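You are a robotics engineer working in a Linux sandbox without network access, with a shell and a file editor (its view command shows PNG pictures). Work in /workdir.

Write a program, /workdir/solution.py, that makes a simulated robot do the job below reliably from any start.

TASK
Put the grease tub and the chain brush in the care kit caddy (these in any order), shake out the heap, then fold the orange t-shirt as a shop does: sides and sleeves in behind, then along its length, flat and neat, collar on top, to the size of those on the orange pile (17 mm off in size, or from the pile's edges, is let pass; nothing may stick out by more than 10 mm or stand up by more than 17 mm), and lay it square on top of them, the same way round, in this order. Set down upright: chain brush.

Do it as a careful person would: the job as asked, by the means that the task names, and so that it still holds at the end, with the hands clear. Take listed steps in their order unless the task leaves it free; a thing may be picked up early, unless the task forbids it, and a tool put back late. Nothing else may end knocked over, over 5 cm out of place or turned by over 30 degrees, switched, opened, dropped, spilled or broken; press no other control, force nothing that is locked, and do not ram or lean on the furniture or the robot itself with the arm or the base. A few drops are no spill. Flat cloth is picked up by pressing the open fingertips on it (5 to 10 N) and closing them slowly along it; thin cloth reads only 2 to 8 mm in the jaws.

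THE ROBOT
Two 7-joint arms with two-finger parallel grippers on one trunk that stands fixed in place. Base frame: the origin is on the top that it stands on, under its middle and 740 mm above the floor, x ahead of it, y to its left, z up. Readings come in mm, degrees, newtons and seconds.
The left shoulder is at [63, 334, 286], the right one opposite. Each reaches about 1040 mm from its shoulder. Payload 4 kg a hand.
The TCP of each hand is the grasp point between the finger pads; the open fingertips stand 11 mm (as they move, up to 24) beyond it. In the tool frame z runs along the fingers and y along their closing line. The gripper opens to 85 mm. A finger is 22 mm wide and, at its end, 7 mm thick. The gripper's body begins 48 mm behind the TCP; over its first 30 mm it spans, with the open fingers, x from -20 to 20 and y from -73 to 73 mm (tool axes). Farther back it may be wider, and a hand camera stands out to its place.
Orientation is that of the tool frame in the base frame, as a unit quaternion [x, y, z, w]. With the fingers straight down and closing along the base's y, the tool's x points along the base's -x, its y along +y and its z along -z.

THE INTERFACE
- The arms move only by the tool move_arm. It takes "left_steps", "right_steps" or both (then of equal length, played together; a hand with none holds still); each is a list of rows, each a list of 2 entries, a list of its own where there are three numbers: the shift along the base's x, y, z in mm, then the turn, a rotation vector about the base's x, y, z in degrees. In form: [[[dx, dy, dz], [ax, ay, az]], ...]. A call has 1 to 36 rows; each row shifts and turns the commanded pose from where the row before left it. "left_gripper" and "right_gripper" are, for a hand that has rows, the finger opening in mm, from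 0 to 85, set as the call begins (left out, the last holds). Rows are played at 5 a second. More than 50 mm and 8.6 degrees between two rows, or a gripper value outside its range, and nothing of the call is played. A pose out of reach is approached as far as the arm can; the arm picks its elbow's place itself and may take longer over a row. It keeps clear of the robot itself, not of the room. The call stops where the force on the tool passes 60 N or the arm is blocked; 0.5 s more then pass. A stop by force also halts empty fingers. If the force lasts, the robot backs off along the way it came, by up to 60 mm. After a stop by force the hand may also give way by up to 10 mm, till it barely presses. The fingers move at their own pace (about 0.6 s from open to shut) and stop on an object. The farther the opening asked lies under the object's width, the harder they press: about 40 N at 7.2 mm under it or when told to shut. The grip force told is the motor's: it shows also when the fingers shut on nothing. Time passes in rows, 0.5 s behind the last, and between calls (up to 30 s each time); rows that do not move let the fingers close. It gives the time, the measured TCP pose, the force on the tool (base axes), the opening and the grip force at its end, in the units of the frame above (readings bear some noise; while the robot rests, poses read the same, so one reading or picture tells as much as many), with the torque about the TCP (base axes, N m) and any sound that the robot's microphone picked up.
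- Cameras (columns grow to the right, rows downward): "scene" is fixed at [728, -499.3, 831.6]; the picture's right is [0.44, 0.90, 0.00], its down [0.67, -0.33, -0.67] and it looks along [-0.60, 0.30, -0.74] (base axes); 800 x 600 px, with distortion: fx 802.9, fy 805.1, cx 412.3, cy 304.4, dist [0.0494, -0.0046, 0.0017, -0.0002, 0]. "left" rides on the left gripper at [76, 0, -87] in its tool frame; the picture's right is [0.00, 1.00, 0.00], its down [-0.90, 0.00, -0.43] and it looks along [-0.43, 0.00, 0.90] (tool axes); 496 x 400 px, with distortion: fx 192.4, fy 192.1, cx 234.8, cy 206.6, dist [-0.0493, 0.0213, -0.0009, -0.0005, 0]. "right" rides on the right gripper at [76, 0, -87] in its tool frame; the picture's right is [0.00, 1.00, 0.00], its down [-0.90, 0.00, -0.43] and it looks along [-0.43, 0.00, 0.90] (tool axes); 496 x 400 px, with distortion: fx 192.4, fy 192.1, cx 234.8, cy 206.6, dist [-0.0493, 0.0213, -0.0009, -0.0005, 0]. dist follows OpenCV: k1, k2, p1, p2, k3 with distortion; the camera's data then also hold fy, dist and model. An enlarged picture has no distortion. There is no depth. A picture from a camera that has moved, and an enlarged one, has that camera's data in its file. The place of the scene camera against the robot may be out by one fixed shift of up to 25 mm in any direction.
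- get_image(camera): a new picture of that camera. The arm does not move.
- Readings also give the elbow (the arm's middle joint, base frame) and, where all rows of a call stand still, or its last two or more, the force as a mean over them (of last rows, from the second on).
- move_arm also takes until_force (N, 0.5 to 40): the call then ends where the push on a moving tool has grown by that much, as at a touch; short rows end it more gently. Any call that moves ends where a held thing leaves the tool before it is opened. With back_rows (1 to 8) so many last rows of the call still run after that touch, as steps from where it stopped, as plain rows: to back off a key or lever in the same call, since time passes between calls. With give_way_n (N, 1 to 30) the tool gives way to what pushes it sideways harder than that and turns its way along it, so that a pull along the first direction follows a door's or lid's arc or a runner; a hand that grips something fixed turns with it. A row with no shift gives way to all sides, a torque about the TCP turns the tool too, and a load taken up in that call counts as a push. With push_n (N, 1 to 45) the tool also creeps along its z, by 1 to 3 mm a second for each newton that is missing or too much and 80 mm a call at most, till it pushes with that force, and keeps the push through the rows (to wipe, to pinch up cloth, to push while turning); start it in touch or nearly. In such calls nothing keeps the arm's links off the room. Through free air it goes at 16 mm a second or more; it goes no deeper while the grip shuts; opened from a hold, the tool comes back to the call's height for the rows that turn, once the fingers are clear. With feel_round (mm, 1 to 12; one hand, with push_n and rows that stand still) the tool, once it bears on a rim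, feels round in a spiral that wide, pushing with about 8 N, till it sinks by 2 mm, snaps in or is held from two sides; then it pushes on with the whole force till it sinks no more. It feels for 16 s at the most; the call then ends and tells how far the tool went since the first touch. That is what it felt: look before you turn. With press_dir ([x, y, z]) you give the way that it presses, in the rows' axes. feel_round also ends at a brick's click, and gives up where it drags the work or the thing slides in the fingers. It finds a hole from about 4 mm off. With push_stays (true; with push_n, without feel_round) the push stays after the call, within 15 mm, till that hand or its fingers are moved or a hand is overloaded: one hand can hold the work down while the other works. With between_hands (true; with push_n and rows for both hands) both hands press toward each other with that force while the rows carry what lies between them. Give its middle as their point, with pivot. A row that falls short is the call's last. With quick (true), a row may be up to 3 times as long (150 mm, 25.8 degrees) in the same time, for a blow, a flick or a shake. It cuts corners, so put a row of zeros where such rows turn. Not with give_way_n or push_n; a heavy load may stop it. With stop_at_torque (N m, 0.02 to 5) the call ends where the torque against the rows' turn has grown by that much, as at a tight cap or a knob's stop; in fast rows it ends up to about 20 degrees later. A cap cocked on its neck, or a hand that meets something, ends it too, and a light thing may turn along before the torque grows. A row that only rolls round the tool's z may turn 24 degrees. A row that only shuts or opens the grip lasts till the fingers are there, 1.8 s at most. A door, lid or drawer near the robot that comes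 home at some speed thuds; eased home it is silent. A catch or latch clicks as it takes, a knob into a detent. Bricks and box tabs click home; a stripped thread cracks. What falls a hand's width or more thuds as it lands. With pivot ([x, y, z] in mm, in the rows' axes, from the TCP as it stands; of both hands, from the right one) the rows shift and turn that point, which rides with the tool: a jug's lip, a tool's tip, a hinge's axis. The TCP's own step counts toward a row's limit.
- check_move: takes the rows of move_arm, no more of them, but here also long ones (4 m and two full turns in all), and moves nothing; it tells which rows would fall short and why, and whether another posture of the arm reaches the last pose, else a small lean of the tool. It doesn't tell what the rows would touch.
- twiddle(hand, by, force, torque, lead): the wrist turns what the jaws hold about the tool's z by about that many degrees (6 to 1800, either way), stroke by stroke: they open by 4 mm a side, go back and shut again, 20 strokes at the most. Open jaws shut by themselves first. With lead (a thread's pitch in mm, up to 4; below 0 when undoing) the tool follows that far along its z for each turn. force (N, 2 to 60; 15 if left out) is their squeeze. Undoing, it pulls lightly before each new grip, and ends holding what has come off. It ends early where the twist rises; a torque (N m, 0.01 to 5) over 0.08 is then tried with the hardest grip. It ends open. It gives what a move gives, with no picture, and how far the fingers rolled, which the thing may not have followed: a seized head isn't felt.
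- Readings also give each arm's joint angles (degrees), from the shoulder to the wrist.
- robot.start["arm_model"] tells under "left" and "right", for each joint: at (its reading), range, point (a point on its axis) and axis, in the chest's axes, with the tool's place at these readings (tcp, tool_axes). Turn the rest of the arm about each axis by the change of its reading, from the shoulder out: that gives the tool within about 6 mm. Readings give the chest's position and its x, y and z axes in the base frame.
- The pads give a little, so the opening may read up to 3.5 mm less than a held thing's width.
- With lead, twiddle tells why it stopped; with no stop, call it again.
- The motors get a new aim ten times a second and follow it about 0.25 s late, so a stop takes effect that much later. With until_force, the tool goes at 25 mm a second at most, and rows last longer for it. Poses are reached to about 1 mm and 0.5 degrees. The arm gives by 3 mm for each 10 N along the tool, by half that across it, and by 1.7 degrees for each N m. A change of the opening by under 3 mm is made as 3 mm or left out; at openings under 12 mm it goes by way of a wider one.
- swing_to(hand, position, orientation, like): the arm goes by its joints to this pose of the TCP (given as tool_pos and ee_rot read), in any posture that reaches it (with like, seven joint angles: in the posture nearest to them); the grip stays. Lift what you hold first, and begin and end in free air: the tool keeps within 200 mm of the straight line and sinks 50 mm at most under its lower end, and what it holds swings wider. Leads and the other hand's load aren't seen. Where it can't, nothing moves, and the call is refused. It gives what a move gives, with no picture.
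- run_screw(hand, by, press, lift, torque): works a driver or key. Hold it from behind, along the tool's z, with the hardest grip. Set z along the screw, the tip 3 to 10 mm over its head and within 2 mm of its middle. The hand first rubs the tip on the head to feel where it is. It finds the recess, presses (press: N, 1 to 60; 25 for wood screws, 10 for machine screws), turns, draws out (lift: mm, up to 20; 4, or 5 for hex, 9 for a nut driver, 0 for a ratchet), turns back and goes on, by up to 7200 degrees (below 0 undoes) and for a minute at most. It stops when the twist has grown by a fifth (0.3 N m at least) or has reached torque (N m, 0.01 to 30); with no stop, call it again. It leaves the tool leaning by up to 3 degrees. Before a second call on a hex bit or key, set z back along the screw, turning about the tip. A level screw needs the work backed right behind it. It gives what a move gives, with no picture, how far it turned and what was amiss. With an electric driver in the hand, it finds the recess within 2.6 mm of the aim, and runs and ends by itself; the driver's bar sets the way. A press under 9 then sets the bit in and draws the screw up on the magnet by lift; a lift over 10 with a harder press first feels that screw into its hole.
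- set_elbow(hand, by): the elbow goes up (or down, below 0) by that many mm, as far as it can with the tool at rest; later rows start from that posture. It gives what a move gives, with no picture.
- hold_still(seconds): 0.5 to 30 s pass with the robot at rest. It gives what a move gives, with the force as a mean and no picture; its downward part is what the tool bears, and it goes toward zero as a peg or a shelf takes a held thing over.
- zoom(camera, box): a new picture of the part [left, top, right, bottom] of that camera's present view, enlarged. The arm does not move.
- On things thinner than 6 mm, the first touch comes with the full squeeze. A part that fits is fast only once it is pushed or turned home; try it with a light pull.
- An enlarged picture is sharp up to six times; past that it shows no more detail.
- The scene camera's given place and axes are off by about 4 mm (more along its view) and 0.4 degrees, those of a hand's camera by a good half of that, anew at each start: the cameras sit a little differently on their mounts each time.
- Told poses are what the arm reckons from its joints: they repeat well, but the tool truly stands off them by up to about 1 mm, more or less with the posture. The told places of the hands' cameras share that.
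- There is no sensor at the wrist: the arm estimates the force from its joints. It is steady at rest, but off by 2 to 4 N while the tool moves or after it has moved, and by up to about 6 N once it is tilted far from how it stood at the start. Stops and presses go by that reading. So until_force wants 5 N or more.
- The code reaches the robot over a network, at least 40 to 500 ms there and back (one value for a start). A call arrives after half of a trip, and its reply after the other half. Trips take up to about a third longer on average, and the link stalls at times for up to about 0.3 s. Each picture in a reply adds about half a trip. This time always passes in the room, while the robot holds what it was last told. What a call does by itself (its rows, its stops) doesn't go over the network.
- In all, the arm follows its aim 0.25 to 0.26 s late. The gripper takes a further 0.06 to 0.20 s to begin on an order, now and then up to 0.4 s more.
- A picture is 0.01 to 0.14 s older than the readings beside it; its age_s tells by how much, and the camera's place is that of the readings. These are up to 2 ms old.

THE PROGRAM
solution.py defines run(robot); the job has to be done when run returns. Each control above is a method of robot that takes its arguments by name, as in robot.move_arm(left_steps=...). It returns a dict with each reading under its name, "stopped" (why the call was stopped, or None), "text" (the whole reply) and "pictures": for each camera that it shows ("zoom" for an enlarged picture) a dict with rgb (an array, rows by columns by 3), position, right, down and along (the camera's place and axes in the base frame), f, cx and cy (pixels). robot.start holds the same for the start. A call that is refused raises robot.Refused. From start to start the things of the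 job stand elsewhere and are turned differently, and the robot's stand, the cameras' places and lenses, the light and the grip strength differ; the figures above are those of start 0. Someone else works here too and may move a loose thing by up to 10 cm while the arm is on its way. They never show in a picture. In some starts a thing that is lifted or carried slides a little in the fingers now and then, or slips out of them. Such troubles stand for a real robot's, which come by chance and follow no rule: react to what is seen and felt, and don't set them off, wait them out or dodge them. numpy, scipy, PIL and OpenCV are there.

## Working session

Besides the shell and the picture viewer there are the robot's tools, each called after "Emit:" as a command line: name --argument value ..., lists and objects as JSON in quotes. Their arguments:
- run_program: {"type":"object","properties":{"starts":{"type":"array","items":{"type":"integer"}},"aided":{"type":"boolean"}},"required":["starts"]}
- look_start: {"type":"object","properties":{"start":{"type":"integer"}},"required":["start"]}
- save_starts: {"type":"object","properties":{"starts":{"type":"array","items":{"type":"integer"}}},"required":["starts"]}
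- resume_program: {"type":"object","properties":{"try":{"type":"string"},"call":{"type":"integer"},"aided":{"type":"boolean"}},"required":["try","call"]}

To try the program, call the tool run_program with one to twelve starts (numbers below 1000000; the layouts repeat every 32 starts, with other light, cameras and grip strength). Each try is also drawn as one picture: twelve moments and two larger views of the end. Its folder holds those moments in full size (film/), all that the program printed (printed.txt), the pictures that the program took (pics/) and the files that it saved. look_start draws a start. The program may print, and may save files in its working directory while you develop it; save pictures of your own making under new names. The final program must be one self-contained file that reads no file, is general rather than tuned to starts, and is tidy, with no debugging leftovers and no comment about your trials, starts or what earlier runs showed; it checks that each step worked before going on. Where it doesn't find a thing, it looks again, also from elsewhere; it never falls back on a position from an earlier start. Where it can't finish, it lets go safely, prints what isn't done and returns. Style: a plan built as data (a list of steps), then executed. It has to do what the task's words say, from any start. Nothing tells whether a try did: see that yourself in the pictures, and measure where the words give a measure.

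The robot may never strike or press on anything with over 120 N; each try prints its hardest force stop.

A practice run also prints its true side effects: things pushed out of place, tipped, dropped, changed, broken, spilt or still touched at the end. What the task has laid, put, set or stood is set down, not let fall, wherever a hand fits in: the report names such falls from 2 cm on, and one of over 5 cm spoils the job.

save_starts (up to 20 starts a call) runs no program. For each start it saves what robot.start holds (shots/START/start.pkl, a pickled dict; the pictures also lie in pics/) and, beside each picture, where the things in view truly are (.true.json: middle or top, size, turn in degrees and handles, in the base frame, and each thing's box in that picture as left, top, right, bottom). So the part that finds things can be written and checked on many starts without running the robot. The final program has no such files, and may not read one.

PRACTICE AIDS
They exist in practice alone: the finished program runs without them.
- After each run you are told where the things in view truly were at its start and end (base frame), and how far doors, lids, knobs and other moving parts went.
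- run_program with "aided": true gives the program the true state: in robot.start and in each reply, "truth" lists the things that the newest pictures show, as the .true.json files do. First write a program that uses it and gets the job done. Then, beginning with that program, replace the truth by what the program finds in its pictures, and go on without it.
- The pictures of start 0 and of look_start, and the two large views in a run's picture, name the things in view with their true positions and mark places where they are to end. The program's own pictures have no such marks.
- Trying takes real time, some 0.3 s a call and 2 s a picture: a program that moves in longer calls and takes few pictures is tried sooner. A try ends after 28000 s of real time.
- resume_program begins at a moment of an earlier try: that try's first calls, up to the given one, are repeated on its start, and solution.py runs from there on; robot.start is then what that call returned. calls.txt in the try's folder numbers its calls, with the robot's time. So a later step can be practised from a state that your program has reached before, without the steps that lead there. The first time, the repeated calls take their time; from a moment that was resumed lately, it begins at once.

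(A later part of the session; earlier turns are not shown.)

Emit:
run_program --starts '[1,25,6,23,29,30,0,12,14,26,16,21]' --aided true

```text
start 1: the program ran to its end; ended at 382 s after 190 calls; force stops 0; side effects: club tee is still touched; picture: runs/060_start1/film.png
truly, at the start (base frame, mm): grease tub middle [354.0, -359.0, 19.0], turned -55.0 degrees; care kit caddy top [375.0, -542.0, 4.0], turned -45.0 degrees; chain brush middle [296.0, -424.0, 18.0], turned -60.0 degrees; orange t-shirt middle [402.0, -88.0, 22.0], its own corners (two of the hem, then the upper outer ends) [[354.0, -59.0, 3.0], [409.0, -89.0, 2.0], [368.0, -150.0, 1.0], [473.0, 12.0, 2.0]], the middle of its top edge [457.0, -107.0, 2.0], 22% lying open; care kit caddy middle [405.0, -511.0, 11.0], turned -45.0 degrees; oil bottle middle [391.0, -320.0, 44.0], turned -45.0 degrees; bottle cap middle [248.0, -463.0, 10.0], turned -45.0 degrees; wash bottle middle [435.0, -276.0, 49.0], turned -45.0 degrees; bottle cap middle [214.0, -497.0, 10.0], turned -45.0 degrees; yellow polishing cloth middle [588.0, -296.0, 16.0], its own corners [[612.0, -311.0, 1.0], [546.0, -372.0, 1.0], [654.0, -355.0, 48.0], [689.0, -218.0, 1.0]], 27% lying open
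truly, at the end (base frame, mm): grease tub middle [354.0, -359.0, 19.0], turned -55.0 degrees; care kit caddy top [375.0, -542.0, 4.0], turned -45.0 degrees; chain brush middle [296.0, -424.0, 18.0], turned -60.0 degrees; orange t-shirt middle [-232.0, 37.0, 98.0], its own corners (two of the hem, then the upper outer ends) [[-221.0, 74.0, 176.0], [-174.0, 54.0, 117.0], [-261.0, 76.0, 106.0], [-200.0, -12.0, 91.0]], the middle of its top edge [-185.0, 49.0, 138.0], 17% lying open; folded orange t-shirt middle [-188.0, 80.0, 52.0], turned -54.0 degrees; folded orange t-shirt middle [-174.0, 80.0, 31.0], turned -53.0 degrees; folded orange t-shirt middle [-182.0, 79.0, 10.0], turned -55.0 degrees
Could not lay the shirt on the pile: a pose was out of reach.
Not done: lay the shirt on the pile; pat the shirt flat; draw the shirt square; smooth the collar; pat down what still stands up; get the shirt square and flat on the pile.

start 25: the program ran to its end; ended at 527 s after 265 calls; force stops 0; side effects: none; picture: runs/060_start25/film.png
truly, at the start (base frame, mm): grease tub middle [275.0, -300.0, 19.0], turned -50.0 degrees; care kit caddy top [304.0, -471.0, 4.0], turned -45.0 degrees; chain brush middle [226.0, -348.0, 18.0], turned -34.0 degrees; orange t-shirt middle [346.0, 0.0, 22.0], its own corners (two of the hem, then the upper outer ends) [[290.0, 4.0, 3.0], [352.0, 3.0, 2.0], [344.0, -70.0, 1.0], [363.0, 122.0, 2.0]], the middle of its top edge [403.0, 9.0, 2.0], 22% lying open; care kit caddy middle [335.0, -440.0, 11.0], turned -45.0 degrees; wash bottle middle [364.0, -206.0, 49.0], turned -45.0 degrees; oil bottle middle [320.0, -250.0, 44.0], turned -45.0 degrees; bottle cap middle [178.0, -392.0, 10.0], turned -45.0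 degrees; yellow polishing cloth middle [517.0, -225.0, 16.0], its own corners [[541.0, -240.0, 1.0], [476.0, -301.0, 1.0], [583.0, -285.0, 48.0], [618.0, -147.0, 1.0]], 27% lying open; bottle cap middle [144.0, -426.0, 10.0], turned -45.0 degrees
truly, at the end (base frame, mm): grease tub middle [275.0, -300.0, 19.0], turned -50.0 degrees; care kit caddy top [304.0, -471.0, 4.0], turned -45.0 degrees; chain brush middle [226.0, -348.0, 18.0], turned -34.0 degrees; orange t-shirt middle [-248.0, 171.0, 74.0], its own corners (two of the hem, then the upper outer ends) [[-191.0, 275.0, 71.0], [-139.0, 226.0, 73.0], [-275.0, 177.0, 68.0], [-200.0, 153.0, 81.0]], the middle of its top edge [-170.0, 217.0, 71.0], 29% lying open; folded orange t-shirt middle [-239.0, 183.0, 52.0], turned -45.0 degrees; folded orange t-shirt middle [-229.0, 192.0, 31.0], turned -44.0 degrees; folded orange t-shirt middle [-237.0, 188.0, 10.0], turned -46.0 degrees; wash bottle middle [364.0, -206.0, 49.0], turned -45.0 degrees; oil bottle middle [320.0, -250.0, 44.0], turned -45.0 degrees
Done: the tub and the brush are in the caddy, and the folded shirt lies on the pile.

start 6: the program ran to its end; ended at 490 s after 253 calls; force stops 0; side effects: none; picture: runs/060_start6/film.png
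truly, at the start (base frame, mm): grease tub middle [278.0, -289.0, 19.0], turned -22.0 degrees; care kit caddy top [304.0, -471.0, 4.0], turned -45.0 degrees; chain brush middle [235.0, -355.0, 18.0], turned -61.0 degrees; orange t-shirt middle [308.0, -2.0, 22.0], its own corners (two of the hem, then the upper outer ends) [[259.0, 24.0, 3.0], [315.0, -2.0, 2.0], [279.0, -66.0, 1.0], [373.0, 103.0, 2.0]], the middle of its top edge [364.0, -17.0, 2.0], 22% lying open; yellow polishing cloth middle [517.0, -226.0, 16.0], its own corners [[541.0, -240.0, 1.0], [475.0, -301.0, 1.0], [583.0, -285.0, 48.0], [618.0, -148.0, 1.0]], 27% lying open; wash bottle middle [364.0, -206.0, 49.0], turned -45.0 degrees; care kit caddy middle [334.0, -441.0, 11.0], turned -45.0 degrees; oil bottle middle [320.0, -250.0, 44.0], turned -45.0 degrees; bottle cap middle [177.0, -392.0, 10.0], turned -45.0 degrees; bottle cap middle [144.0, -426.0, 10.0], turned -45.0 degrees
truly, at the end (base frame, mm): grease tub middle [278.0, -289.0, 19.0], turned -22.0 degrees; care kit caddy top [304.0, -471.0, 4.0], turned -45.0 degrees; chain brush middle [235.0, -355.0, 18.0], turned -61.0 degrees; orange t-shirt middle [-170.0, 206.0, 74.0], its own corners (two of the hem, then the upper outer ends) [[-123.0, 304.0, 74.0], [-71.0, 290.0, 73.0], [-196.0, 214.0, 76.0], [-126.0, 178.0, 84.0]], the middle of its top edge [-119.0, 290.0, 79.0], 28% lying open; folded orange t-shirt middle [-162.0, 222.0, 52.0], turned -35.0 degrees; folded orange t-shirt middle [-157.0, 234.0, 31.0], turned -34.0 degrees; folded orange t-shirt middle [-165.0, 232.0, 10.0], turned -36.0 degrees; wash bottle middle [364.0, -206.0, 49.0], turned -45.0 degrees; oil bottle middle [320.0, -250.0, 44.0], turned -45.0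 degrees
Done: the tub and the brush are in the caddy, and the folded shirt lies on the pile.

start 23: the program ran to its end; ended at 425 s after 246 calls; force stops 0; side effects: none; picture: runs/060_start23/film.png
truly, at the start (base frame, mm): grease tub middle [269.0, -286.0, 19.0], turned -53.0 degrees; care kit caddy top [304.0, -471.0, 4.0], turned -45.0 degrees; chain brush middle [217.0, -342.0, 18.0], turned -44.0 degrees; orange t-shirt middle [341.0, 7.0, 22.0], its own corners (two of the hem, then the upper outer ends) [[288.0, 24.0, 3.0], [348.0, 8.0, 2.0], [323.0, -61.0, 1.0], [387.0, 121.0, 2.0]], the middle of its top edge [398.0, 1.0, 2.0], 22% lying open; yellow polishing cloth middle [517.0, -226.0, 16.0], its own corners [[541.0, -240.0, 1.0], [475.0, -301.0, 1.0], [583.0, -285.0, 48.0], [618.0, -148.0, 1.0]], 27% lying open; wash bottle middle [364.0, -206.0, 49.0], turned -45.0 degrees; care kit caddy middle [334.0, -441.0, 11.0], turned -45.0 degrees; oil bottle middle [320.0, -250.0, 44.0], turned -45.0 degrees
truly, at the end (base frame, mm): grease tub middle [269.0, -286.0, 19.0], turned -53.0 degrees; care kit caddy top [304.0, -471.0, 4.0], turned -45.0 degrees; chain brush middle [217.0, -342.0, 18.0], turned -44.0 degrees; orange t-shirt middle [-212.0, 94.0, 75.0], its own corners (two of the hem, then the upper outer ends) [[-168.0, 159.0, 68.0], [-117.0, 145.0, 69.0], [-237.0, 157.0, 73.0], [-154.0, 87.0, 83.0]], the middle of its top edge [-115.0, 158.0, 70.0], 25% lying open; folded orange t-shirt middle [-210.0, 105.0, 52.0], turned -45.0 degrees; folded orange t-shirt middle [-200.0, 114.0, 31.0], turned -44.0 degrees; folded orange t-shirt middle [-208.0, 110.0, 10.0], turned -46.0 degrees; wash bottle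 middle [364.0, -206.0, 49.0], turned -45.0 degrees; oil bottle middle [320.0, -250.0, 44.0], turned -45.0 degrees
Could not get the shirt square and flat on the pile: it is off by 24 mm in size and by 17 mm at an edge.
Not done: get the shirt square and flat on the pile.

start 29: the program ran to its end; ended at 397 s after 158 calls; force stops 0; side effects: none; picture: runs/060_start29/film.png
truly, at the start (base frame, mm): grease tub middle [285.0, -303.0, 19.0], turned -41.0 degrees; care kit caddy top [304.0, -471.0, 4.0], turned -45.0 degrees; chain brush middle [206.0, -336.0, 18.0], turned -121.0 degrees; orange t-shirt middle [354.0, 29.0, 22.0], its own corners (two of the hem, then the upper outer ends) [[303.0, 51.0, 3.0], [361.0, 29.0, 2.0], [329.0, -37.0, 1.0], [411.0, 138.0, 2.0]], the middle of its top edge [411.0, 18.0, 2.0], 22% lying open; care kit caddy middle [334.0, -441.0, 11.0], turned -45.0 degrees; wash bottle middle [364.0, -206.0, 49.0], turned -45.0 degrees; yellow polishing cloth middle [517.0, -226.0, 16.0], its own corners [[541.0, -240.0, 1.0], [475.0, -301.0, 1.0], [583.0, -285.0, 48.0], [618.0, -148.0, 1.0]], 27% lying open; oil bottle middle [320.0, -250.0, 44.0], turned -45.0 degrees; bottle cap middle [177.0, -392.0, 10.0], turned -45.0 degrees; bottle cap middle [144.0, -426.0, 10.0], turned -45.0 degrees
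truly, at the end (base frame, mm): grease tub middle [285.0, -303.0, 19.0], turned -41.0 degrees; care kit caddy top [304.0, -471.0, 4.0], turned -45.0 degrees; chain brush middle [206.0, -336.0, 18.0], turned -121.0 degrees; orange t-shirt middle [203.0, 68.0, 7.0], its own corners (two of the hem, then the upper outer ends) [[454.0, -35.0, 3.0], [164.0, -166.0, 4.0], [30.0, 65.0, 3.0], [279.0, 267.0, 11.0]], the middle of its top edge [140.0, 79.0, 6.0], 71% lying open; wash bottle middle [364.0, -206.0, 49.0], turned -45.0 degrees; folded orange t-shirt middle [-208.0, 142.0, 31.0], turned -57.0 degrees; folded orange t-shirt middle [-221.0, 143.0, 52.0], turned -58.0 degrees; folded orange t-shirt middle [-217.0, 145.0, 10.0], turned -60.0 degrees; oil bottle middle [320.0, -250.0, 44.0], turned -45.0 degrees; yellow polishing cloth middle [517.0, -226.0, 16.0], its own corners [[541.0, -240.0, 1.0], [475.0, -301.0, 1.0], [583.0, -285.0, 48.0], [618.0, -148.0, 1.0]], 27% lying open
Could not open the heap: stopped in row 15 (left hand): the arm was blocked; the commanded pose is now the measured one.
Could not lay the shirt face down: the shirt does not lie spread out.
Could not lay the shirt face down: the shirt does not lie spread out.
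Could not open the heap: a pose was out of reach.
Could not open the heap: a pose was out of reach.
Not done: open the heap; shake the shirt by its sleeves; shake the shirt by its hem; lay the shirt face down; stretch the sleeves; fold the first side in; fold the second side in; fold the shirt along its length; find the pile; make room at the shirt's shoulders; lift the folded shirt; lay the shirt on the pile; pat the shirt flat; draw the shirt square; smooth the collar; pat down what still stands up; get the shirt square and flat on the pile.

start 30: the program ran to its end; ended at 496 s after 302 calls; force stops 0; side effects: none; picture: runs/060_start30/film.png
truly, at the start (base frame, mm): grease tub middle [273.0, -294.0, 19.0], turned -81.0 degrees; care kit caddy top [304.0, -471.0, 4.0], turned -45.0 degrees; chain brush middle [205.0, -340.0, 18.0], turned -41.0 degrees; orange t-shirt middle [306.0, 16.0, 22.0], its own corners (two of the hem, then the upper outer ends) [[262.0, 49.0, 3.0], [314.0, 15.0, 2.0], [268.0, -43.0, 1.0], [386.0, 109.0, 2.0]], the middle of its top edge [359.0, -8.0, 2.0], 22% lying open; care kit caddy middle [335.0, -440.0, 11.0], turned -45.0 degrees; wash bottle middle [364.0, -206.0, 49.0], turned -45.0 degrees; yellow polishing cloth middle [517.0, -225.0, 16.0], its own corners [[541.0, -240.0, 1.0], [476.0, -301.0, 1.0], [583.0, -285.0, 48.0], [618.0, -147.0, 1.0]], 27% lying open; bottle cap middle [178.0, -392.0, 10.0], turned -45.0 degrees; bottle cap middle [144.0, -426.0, 10.0], turned -45.0 degrees; oil bottle middle [320.0, -250.0, 44.0], turned -45.0 degrees
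truly, at the end (base frame, mm): grease tub middle [273.0, -294.0, 19.0], turned -81.0 degrees; care kit caddy top [304.0, -471.0, 4.0], turned -45.0 degrees; chain brush middle [205.0, -340.0, 18.0], turned -41.0 degrees; orange t-shirt middle [-199.0, 158.0, 75.0], its own corners (two of the hem, then the upper outer ends) [[-186.0, 250.0, 69.0], [-133.0, 252.0, 67.0], [-209.0, 181.0, 78.0], [-140.0, 134.0, 77.0]], the middle of its top edge [-164.0, 257.0, 67.0], 27% lying open; folded orange t-shirt middle [-210.0, 174.0, 52.0], turned -26.0 degrees; folded orange t-shirt middle [-203.0, 182.0, 31.0], turned -25.0 degrees; folded orange t-shirt middle [-211.0, 180.0, 10.0], turned -28.0 degrees; wash bottle middle [364.0, -206.0, 49.0], turned -45.0 degrees; oil bottle middle [320.0, -250.0, 44.0], turned -45.0 degrees
Could not get the shirt square and flat on the pile: it is off by 11 mm in size and by 19 mm at an edge.
Not done: get the shirt square and flat on the pile.

start 0: the program ran to its end; ended at 465 s after 263 calls; force stops 0; side effects: none; picture: runs/060_start0/film.png
truly, at the start (base frame, mm): grease tub middle [244.0, -254.0, 19.0], turned -53.0 degrees; care kit caddy top [268.0, -436.0, 4.0], turned -45.0 degrees; chain brush middle [182.0, -317.0, 18.0], turned -50.0 degrees; orange t-shirt middle [267.0, 55.0, 22.0], its own corners (two of the hem, then the upper outer ends) [[224.0, 89.0, 3.0], [274.0, 54.0, 2.0], [227.0, -3.0, 1.0], [350.0, 146.0, 2.0]], the middle of its top edge [320.0, 30.0, 2.0], 22% lying open; yellow polishing cloth middle [482.0, -190.0, 16.0], its own corners [[506.0, -205.0, 1.0], [440.0, -266.0, 1.0], [548.0, -249.0, 48.0], [583.0, -112.0, 1.0]], 27% lying open; care kit caddy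 middle [299.0, -405.0, 11.0], turned -45.0 degrees; wash bottle middle [329.0, -170.0, 49.0], turned -45.0 degrees; oil bottle middle [285.0, -214.0, 44.0], turned -45.0 degrees; bottle cap middle [142.0, -357.0, 10.0], turned -45.0 degrees; bottle cap middle [108.0, -391.0, 10.0], turned -45.0 degrees
truly, at the end (base frame, mm): grease tub middle [244.0, -254.0, 19.0], turned -53.0 degrees; care kit caddy top [268.0, -436.0, 4.0], turned -45.0 degrees; chain brush middle [182.0, -317.0, 18.0], turned -50.0 degrees; orange t-shirt middle [-249.0, 289.0, 74.0], its own corners (two of the hem, then the upper outer ends) [[-171.0, 367.0, 76.0], [-137.0, 302.0, 78.0], [-257.0, 321.0, 72.0], [-214.0, 272.0, 85.0]], the middle of its top edge [-151.0, 331.0, 71.0], 27% lying open; folded orange t-shirt middle [-241.0, 290.0, 52.0], turned -61.0 degrees; folded orange t-shirt middle [-230.0, 290.0, 31.0], turned -60.0 degrees; folded orange t-shirt middle [-239.0, 293.0, 10.0], turned -63.0 degrees; wash bottle middle [329.0, -170.0, 49.0], turned -45.0 degrees; oil bottle middle [285.0, -214.0, 44.0], turned -45.0 degrees; yellow polishing cloth middle [482.0, -190.0, 16.0], its own corners [[506.0, -205.0, 1.0], [440.0, -266.0, 1.0], [548.0, -249.0, 48.0], [583.0, -112.0, 1.0]], 27% lying open
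Could not smooth the collar: a pose was out of reach.
Done: the tub and the brush are in the caddy, and the folded shirt lies on the pile.

start 12: the program ran to its end; ended at 357 s after 157 calls; force stops 0; side effects: none; picture: runs/060_start12/film.png
truly, at the start (base frame, mm): grease tub middle [276.0, -290.0, 19.0], turned 44.0 degrees; care kit caddy top [304.0, -471.0, 4.0], turned -45.0 degrees; chain brush middle [211.0, -325.0, 18.0], turned -40.0 degrees; orange t-shirt middle [382.0, -18.0, 22.0], its own corners (two of the hem, then the upper outer ends) [[327.0, -9.0, 3.0], [388.0, -15.0, 2.0], [374.0, -88.0, 1.0], [410.0, 102.0, 2.0]], the middle of its top edge [439.0, -15.0, 2.0], 22% lying open; care kit caddy middle [335.0, -440.0, 11.0], turned -45.0 degrees; oil bottle middle [320.0, -250.0, 44.0], turned -45.0 degrees; wash bottle middle [364.0, -206.0, 49.0], turned -45.0 degrees; bottle cap middle [178.0, -392.0, 10.0], turned -45.0 degrees; yellow polishing cloth middle [517.0, -225.0, 16.0], its own corners [[541.0, -240.0, 1.0], [476.0, -301.0, 1.0], [583.0, -285.0, 48.0], [618.0, -147.0, 1.0]], 27% lying open; bottle cap middle [144.0, -426.0, 10.0], turned -45.0 degrees
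truly, at the end (base frame, mm): grease tub middle [276.0, -290.0, 19.0], turned 44.0 degrees; care kit caddy top [304.0, -471.0, 4.0], turned -45.0 degrees; chain brush middle [211.0, -325.0, 18.0], turned -40.0 degrees; orange t-shirt middle [283.0, 59.0, 9.0], its own corners (two of the hem, then the upper outer ends) [[185.0, 255.0, 17.0], [240.0, 270.0, 13.0], [271.0, -50.0, 17.0], [358.0, -58.0, 7.0]], the middle of its top edge [366.0, -126.0, 2.0], 50% lying open; folded orange t-shirt middle [-183.0, 171.0, 52.0], turned -59.0 degrees; folded orange t-shirt middle [-170.0, 171.0, 31.0], turned -58.0 degrees; folded orange t-shirt middle [-180.0, 173.0, 10.0], turned -60.0 degrees
Could not fold the second side in: the load has slipped from the fingers.
Could not fold the shirt along its length: a pose was out of reach.
Could not fold the shirt along its length: a pose was out of reach.
Could not fold the shirt along its length: a pose was out of reach.
Not done: fold the shirt along its length; find the pile; make room at the shirt's shoulders; lift the folded shirt; lay the shirt on the pile; pat the shirt flat; draw the shirt square; smooth the collar; pat down what still stands up; get the shirt square and flat on the pile.

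start 14: the program ran to its end; ended at 452 s after 282 calls; force stops 0; side effects: none; picture: runs/060_start14/film.png
truly, at the start (base frame, mm): grease tub middle [279.0, -288.0, 19.0], turned -41.0 degrees; care kit caddy top [304.0, -471.0, 4.0], turned -45.0 degrees; chain brush middle [218.0, -325.0, 18.0], turned -41.0 degrees; orange t-shirt middle [394.0, -35.0, 22.0], its own corners (two of the hem, then the upper outer ends) [[345.0, -7.0, 3.0], [401.0, -35.0, 2.0], [362.0, -98.0, 1.0], [462.0, 68.0, 2.0]], the middle of its top edge [449.0, -52.0, 2.0], 22% lying open; yellow polishing cloth middle [517.0, -225.0, 16.0], its own corners [[541.0, -240.0, 1.0], [476.0, -301.0, 1.0], [583.0, -285.0, 48.0], [618.0, -147.0, 1.0]], 27% lying open; care kit caddy middle [335.0, -440.0, 11.0], turned -45.0 degrees; wash bottle middle [364.0, -206.0, 49.0], turned -45.0 degrees; oil bottle middle [320.0, -250.0, 44.0], turned -45.0 degrees; bottle cap middle [178.0, -392.0, 10.0], turned -45.0 degrees; bottle cap middle [144.0, -426.0, 10.0], turned -45.0 degrees
truly, at the end (base frame, mm): grease tub middle [279.0, -288.0, 19.0], turned -41.0 degrees; care kit caddy top [304.0, -471.0, 4.0], turned -45.0 degrees; chain brush middle [218.0, -325.0, 18.0], turned -41.0 degrees; orange t-shirt middle [-208.0, 102.0, 74.0], its own corners (two of the hem, then the upper outer ends) [[-132.0, 183.0, 69.0], [-97.0, 112.0, 74.0], [-215.0, 96.0, 73.0], [-157.0, 62.0, 83.0]], the middle of its top edge [-137.0, 172.0, 83.0], 28% lying open; folded orange t-shirt middle [-203.0, 112.0, 52.0], turned -47.0 degrees; folded orange t-shirt middle [-193.0, 117.0, 31.0], turned -46.0 degrees; folded orange t-shirt middle [-200.0, 115.0, 10.0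], turned -48.0 degrees; wash bottle middle [364.0, -206.0, 49.0], turned -45.0 degrees; oil bottle middle [320.0, -250.0, 44.0], turned -45.0 degrees
Done: the tub and the brush are in the caddy, and the folded shirt lies on the pile.

start 26: the program ran to its end; ended at 438 s after 262 calls; force stops 0; side effects: none; picture: runs/060_start26/film.png
truly, at the start (base frame, mm): grease tub middle [277.0, -307.0, 19.0], turned -50.0 degrees; care kit caddy top [304.0, -471.0, 4.0], turned -45.0 degrees; chain brush middle [218.0, -354.0, 18.0], turned -44.0 degrees; orange t-shirt middle [308.0, 1.0, 22.0], its own corners (two of the hem, then the upper outer ends) [[255.0, 18.0, 3.0], [314.0, 2.0, 2.0], [289.0, -67.0, 1.0], [354.0, 114.0, 2.0]], the middle of its top edge [365.0, -5.0, 2.0], 22% lying open; care kit caddy middle [334.0, -441.0, 11.0], turned -45.0 degrees; oil bottle middle [320.0, -250.0, 44.0], turned -45.0 degrees; wash bottle middle [364.0, -206.0, 49.0], turned -45.0 degrees; yellow polishing cloth middle [517.0, -226.0, 16.0], its own corners [[541.0, -240.0, 1.0], [475.0, -301.0, 1.0], [583.0, -285.0, 48.0], [618.0, -148.0, 1.0]], 27% lying open; bottle cap middle [177.0, -392.0, 10.0], turned -45.0 degrees; bottle cap middle [144.0, -426.0, 10.0], turned -45.0 degrees
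truly, at the end (base frame, mm): grease tub middle [277.0, -307.0, 19.0], turned -50.0 degrees; care kit caddy top [304.0, -471.0, 4.0], turned -45.0 degrees; chain brush middle [218.0, -354.0, 18.0], turned -44.0 degrees; orange t-shirt middle [-239.0, 152.0, 74.0], its own corners (two of the hem, then the upper outer ends) [[-234.0, 238.0, 72.0], [-153.0, 235.0, 73.0], [-254.0, 176.0, 75.0], [-202.0, 184.0, 82.0]], the middle of its top edge [-208.0, 263.0, 64.0], 27% lying open; folded orange t-shirt middle [-232.0, 162.0, 52.0], turned -18.0 degrees; folded orange t-shirt middle [-224.0, 168.0, 31.0], turned -17.0 degrees; folded orange t-shirt middle [-231.0, 164.0, 10.0], turned -19.0 degrees; wash bottle middle [364.0, -206.0, 49.0], turned -45.0 degrees; oil bottle middle [320.0, -250.0, 44.0], turned -45.0 degrees
Done: the tub and the brush are in the caddy, and the folded shirt lies on the pile.

start 16: the program ran to its end; ended at 464 s after 281 calls; force stops 0; side effects: none; picture: runs/060_start16/film.png
truly, at the start (base frame, mm): grease tub middle [251.0, -258.0, 19.0], turned -53.0 degrees; care kit caddy top [268.0, -436.0, 4.0], turned -45.0 degrees; chain brush middle [195.0, -305.0, 18.0], turned -58.0 degrees; orange t-shirt middle [290.0, 35.0, 22.0], its own corners (two of the hem, then the upper outer ends) [[249.0, 72.0, 3.0], [297.0, 33.0, 2.0], [247.0, -20.0, 1.0], [378.0, 121.0, 1.0]], the middle of its top edge [341.0, 7.0, 2.0], 22% lying open; care kit caddy middle [299.0, -405.0, 11.0], turned -45.0 degrees; wash bottle middle [329.0, -170.0, 49.0], turned -45.0 degrees; yellow polishing cloth middle [482.0, -190.0, 16.0], its own corners [[506.0, -205.0, 1.0], [440.0, -266.0, 1.0], [548.0, -249.0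, 48.0], [583.0, -112.0, 1.0]], 27% lying open; oil bottle middle [285.0, -214.0, 44.0], turned -45.0 degrees; bottle cap middle [142.0, -357.0, 10.0], turned -45.0 degrees
truly, at the end (base frame, mm): grease tub middle [251.0, -258.0, 19.0], turned -53.0 degrees; care kit caddy top [268.0, -436.0, 4.0], turned -45.0 degrees; chain brush middle [195.0, -305.0, 18.0], turned -58.0 degrees; orange t-shirt middle [-205.0, 206.0, 74.0], its own corners (two of the hem, then the upper outer ends) [[-123.0, 276.0, 70.0], [-96.0, 222.0, 71.0], [-191.0, 240.0, 67.0], [-168.0, 140.0, 76.0]], the middle of its top edge [-124.0, 276.0, 73.0], 27% lying open; folded orange t-shirt middle [-190.0, 212.0, 52.0], turned -54.0 degrees; folded orange t-shirt middle [-177.0, 212.0, 31.0], turned -52.0 degrees; folded orange t-shirt middle [-184.0, 211.0, 10.0], turned -55.0 degrees; wash bottle middle [329.0, -170.0, 49.0], turned -45.0 degrees; oil bottle middle [285.0, -214.0, 44.0], turned -45.0 degrees; yellow polishing cloth middle [482.0, -190.0, 16.0], its own corners [[506.0, -205.0, 1.0], [440.0, -266.0, 1.0], [548.0, -249.0, 48.0], [583.0, -112.0, 1.0]], 27% lying open
Could not get the shirt square and flat on the pile: a part stands up by 18 mm.
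Not done: get the shirt square and flat on the pile.

start 21: the program ran to its end; ended at 506 s after 332 calls; force stops 0; side effects: none; picture: runs/060_start21/film.png
truly, at the start (base frame, mm): grease tub middle [274.0, -288.0, 19.0], turned -48.0 degrees; care kit caddy top [304.0, -471.0, 4.0], turned -45.0 degrees; chain brush middle [219.0, -344.0, 18.0], turned -59.0 degrees; orange t-shirt middle [324.0, -4.0, 22.0], its own corners (two of the hem, then the upper outer ends) [[268.0, -5.0, 3.0], [330.0, -1.0, 2.0], [328.0, -74.0, 1.0], [331.0, 118.0, 1.0]], the middle of its top edge [380.0, 9.0, 2.0], 22% lying open; care kit caddy middle [334.0, -441.0, 11.0], turned -45.0 degrees; bottle cap middle [177.0, -392.0, 10.0], turned -45.0 degrees; bottle cap middle [144.0, -426.0, 10.0], turned -45.0 degrees; wash bottle middle [364.0, -206.0, 49.0], turned -45.0 degrees; oil bottle middle [320.0, -250.0, 44.0], turned -45.0 degrees; yellow polishing cloth middle [517.0, -226.0, 16.0], its own corners [[541.0, -240.0, 1.0], [475.0, -301.0, 1.0], [583.0, -285.0, 48.0], [618.0, -148.0, 1.0]], 27% lying open
truly, at the end (base frame, mm): grease tub middle [274.0, -288.0, 19.0], turned -48.0 degrees; care kit caddy top [304.0, -471.0, 4.0], turned -45.0 degrees; chain brush middle [219.0, -344.0, 18.0], turned -59.0 degrees; orange t-shirt middle [-189.0, 142.0, 67.0], its own corners (two of the hem, then the upper outer ends) [[-193.0, 266.0, 67.0], [-126.0, 265.0, 62.0], [-215.0, 202.0, 86.0], [-152.0, 141.0, 93.0]], the middle of its top edge [-124.0, 105.0, 2.0], 31% lying open; folded orange t-shirt middle [-235.0, 179.0, 52.0], turned -27.0 degrees; folded orange t-shirt middle [-228.0, 187.0, 31.0], turned -26.0 degrees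; folded orange t-shirt middle [-236.0, 186.0, 10.0], turned -28.0 degrees; wash bottle middle [364.0, -206.0, 49.0], turned -45.0 degrees; oil bottle middle [320.0, -250.0, 44.0], turned -45.0 degrees
Could not get the shirt square and flat on the pile: it is off by 4 mm in size and by 26 mm at an edge.
Not done: get the shirt square and flat on the pile.
```

```bash
cd /workdir; ls; ls runs | tail -15; wc -l src/*
```

```text
big.py
build.sh
cal.py
col.py
dev.py
e60.py
edit.py
elb.py
ex.py
ex10.py
ex11.py
ex12.py
ex13.py
ex14.py
ex15.py
ex16.py
ex17.py
ex18.py
ex19.py
ex2.py
ex20.py
ex21.py
ex22.py
ex23.py
ex24.py
ex25.py
ex26.py
ex27.py
ex28.py
ex3.py
ex30.py
ex4.py
ex5.py
ex6.py
ex7.py
ex8.py
ex9.py
exB_old.py
ex_open.py
ex_unfold.py
exc.py
exlib.py
fake.py
fakeB.py
fin.py
fin2.py
fits.py
fits2.py
fr.py
frs.py
gaps.py
gate.py
geo.py
go.sh
hang.py
hm.py
hm2.py
ik.py
jumps.py
lays.pkl
lays.py
lf.py
lf2.py
lib.py
lib0.py
log.txt
look.sh
mkstate.py
mont.py
old_h_fold.py
old_i_pile_A.py
old_i_pile_H.py
own.py
pics
pics.py
piles.pkl
piles.py
piles2.py
piles_true.py
pilev.py
pin.py
pk.py
plus.py
pm.py
post.py
pp.py
replay.py
runs
shots
show.py
sn.py
solution.py
src
src_054
src_055
src_056
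src_057
src_059
src_060
st.py
stages.py
start0
states_.py
t1.py
t2.py
t3.py
t4.py
t5.py
t6.py
t7.py
t8.py
t9.py
tops.py
tr.py
two.sh
v
zs.py
059_start4
059_start5
059_start8
060_start0
060_start1
060_start12
060_start14
060_start16
060_start21
060_start23
060_start25
060_start26
060_start29
060_start30
060_start6
  250 src/a_geometry.py
  267 src/b_arms.py
  141 src/c_vision.py
  119 src/d_handling.py
   64 src/e_shirt.py
  222 src/f_kit.py
  152 src/g_spread.py
  179 src/h_fold.py
  235 src/i_pile.py
   82 src/y_plan.py
   94 src/z_dev.py
 1805 total
```

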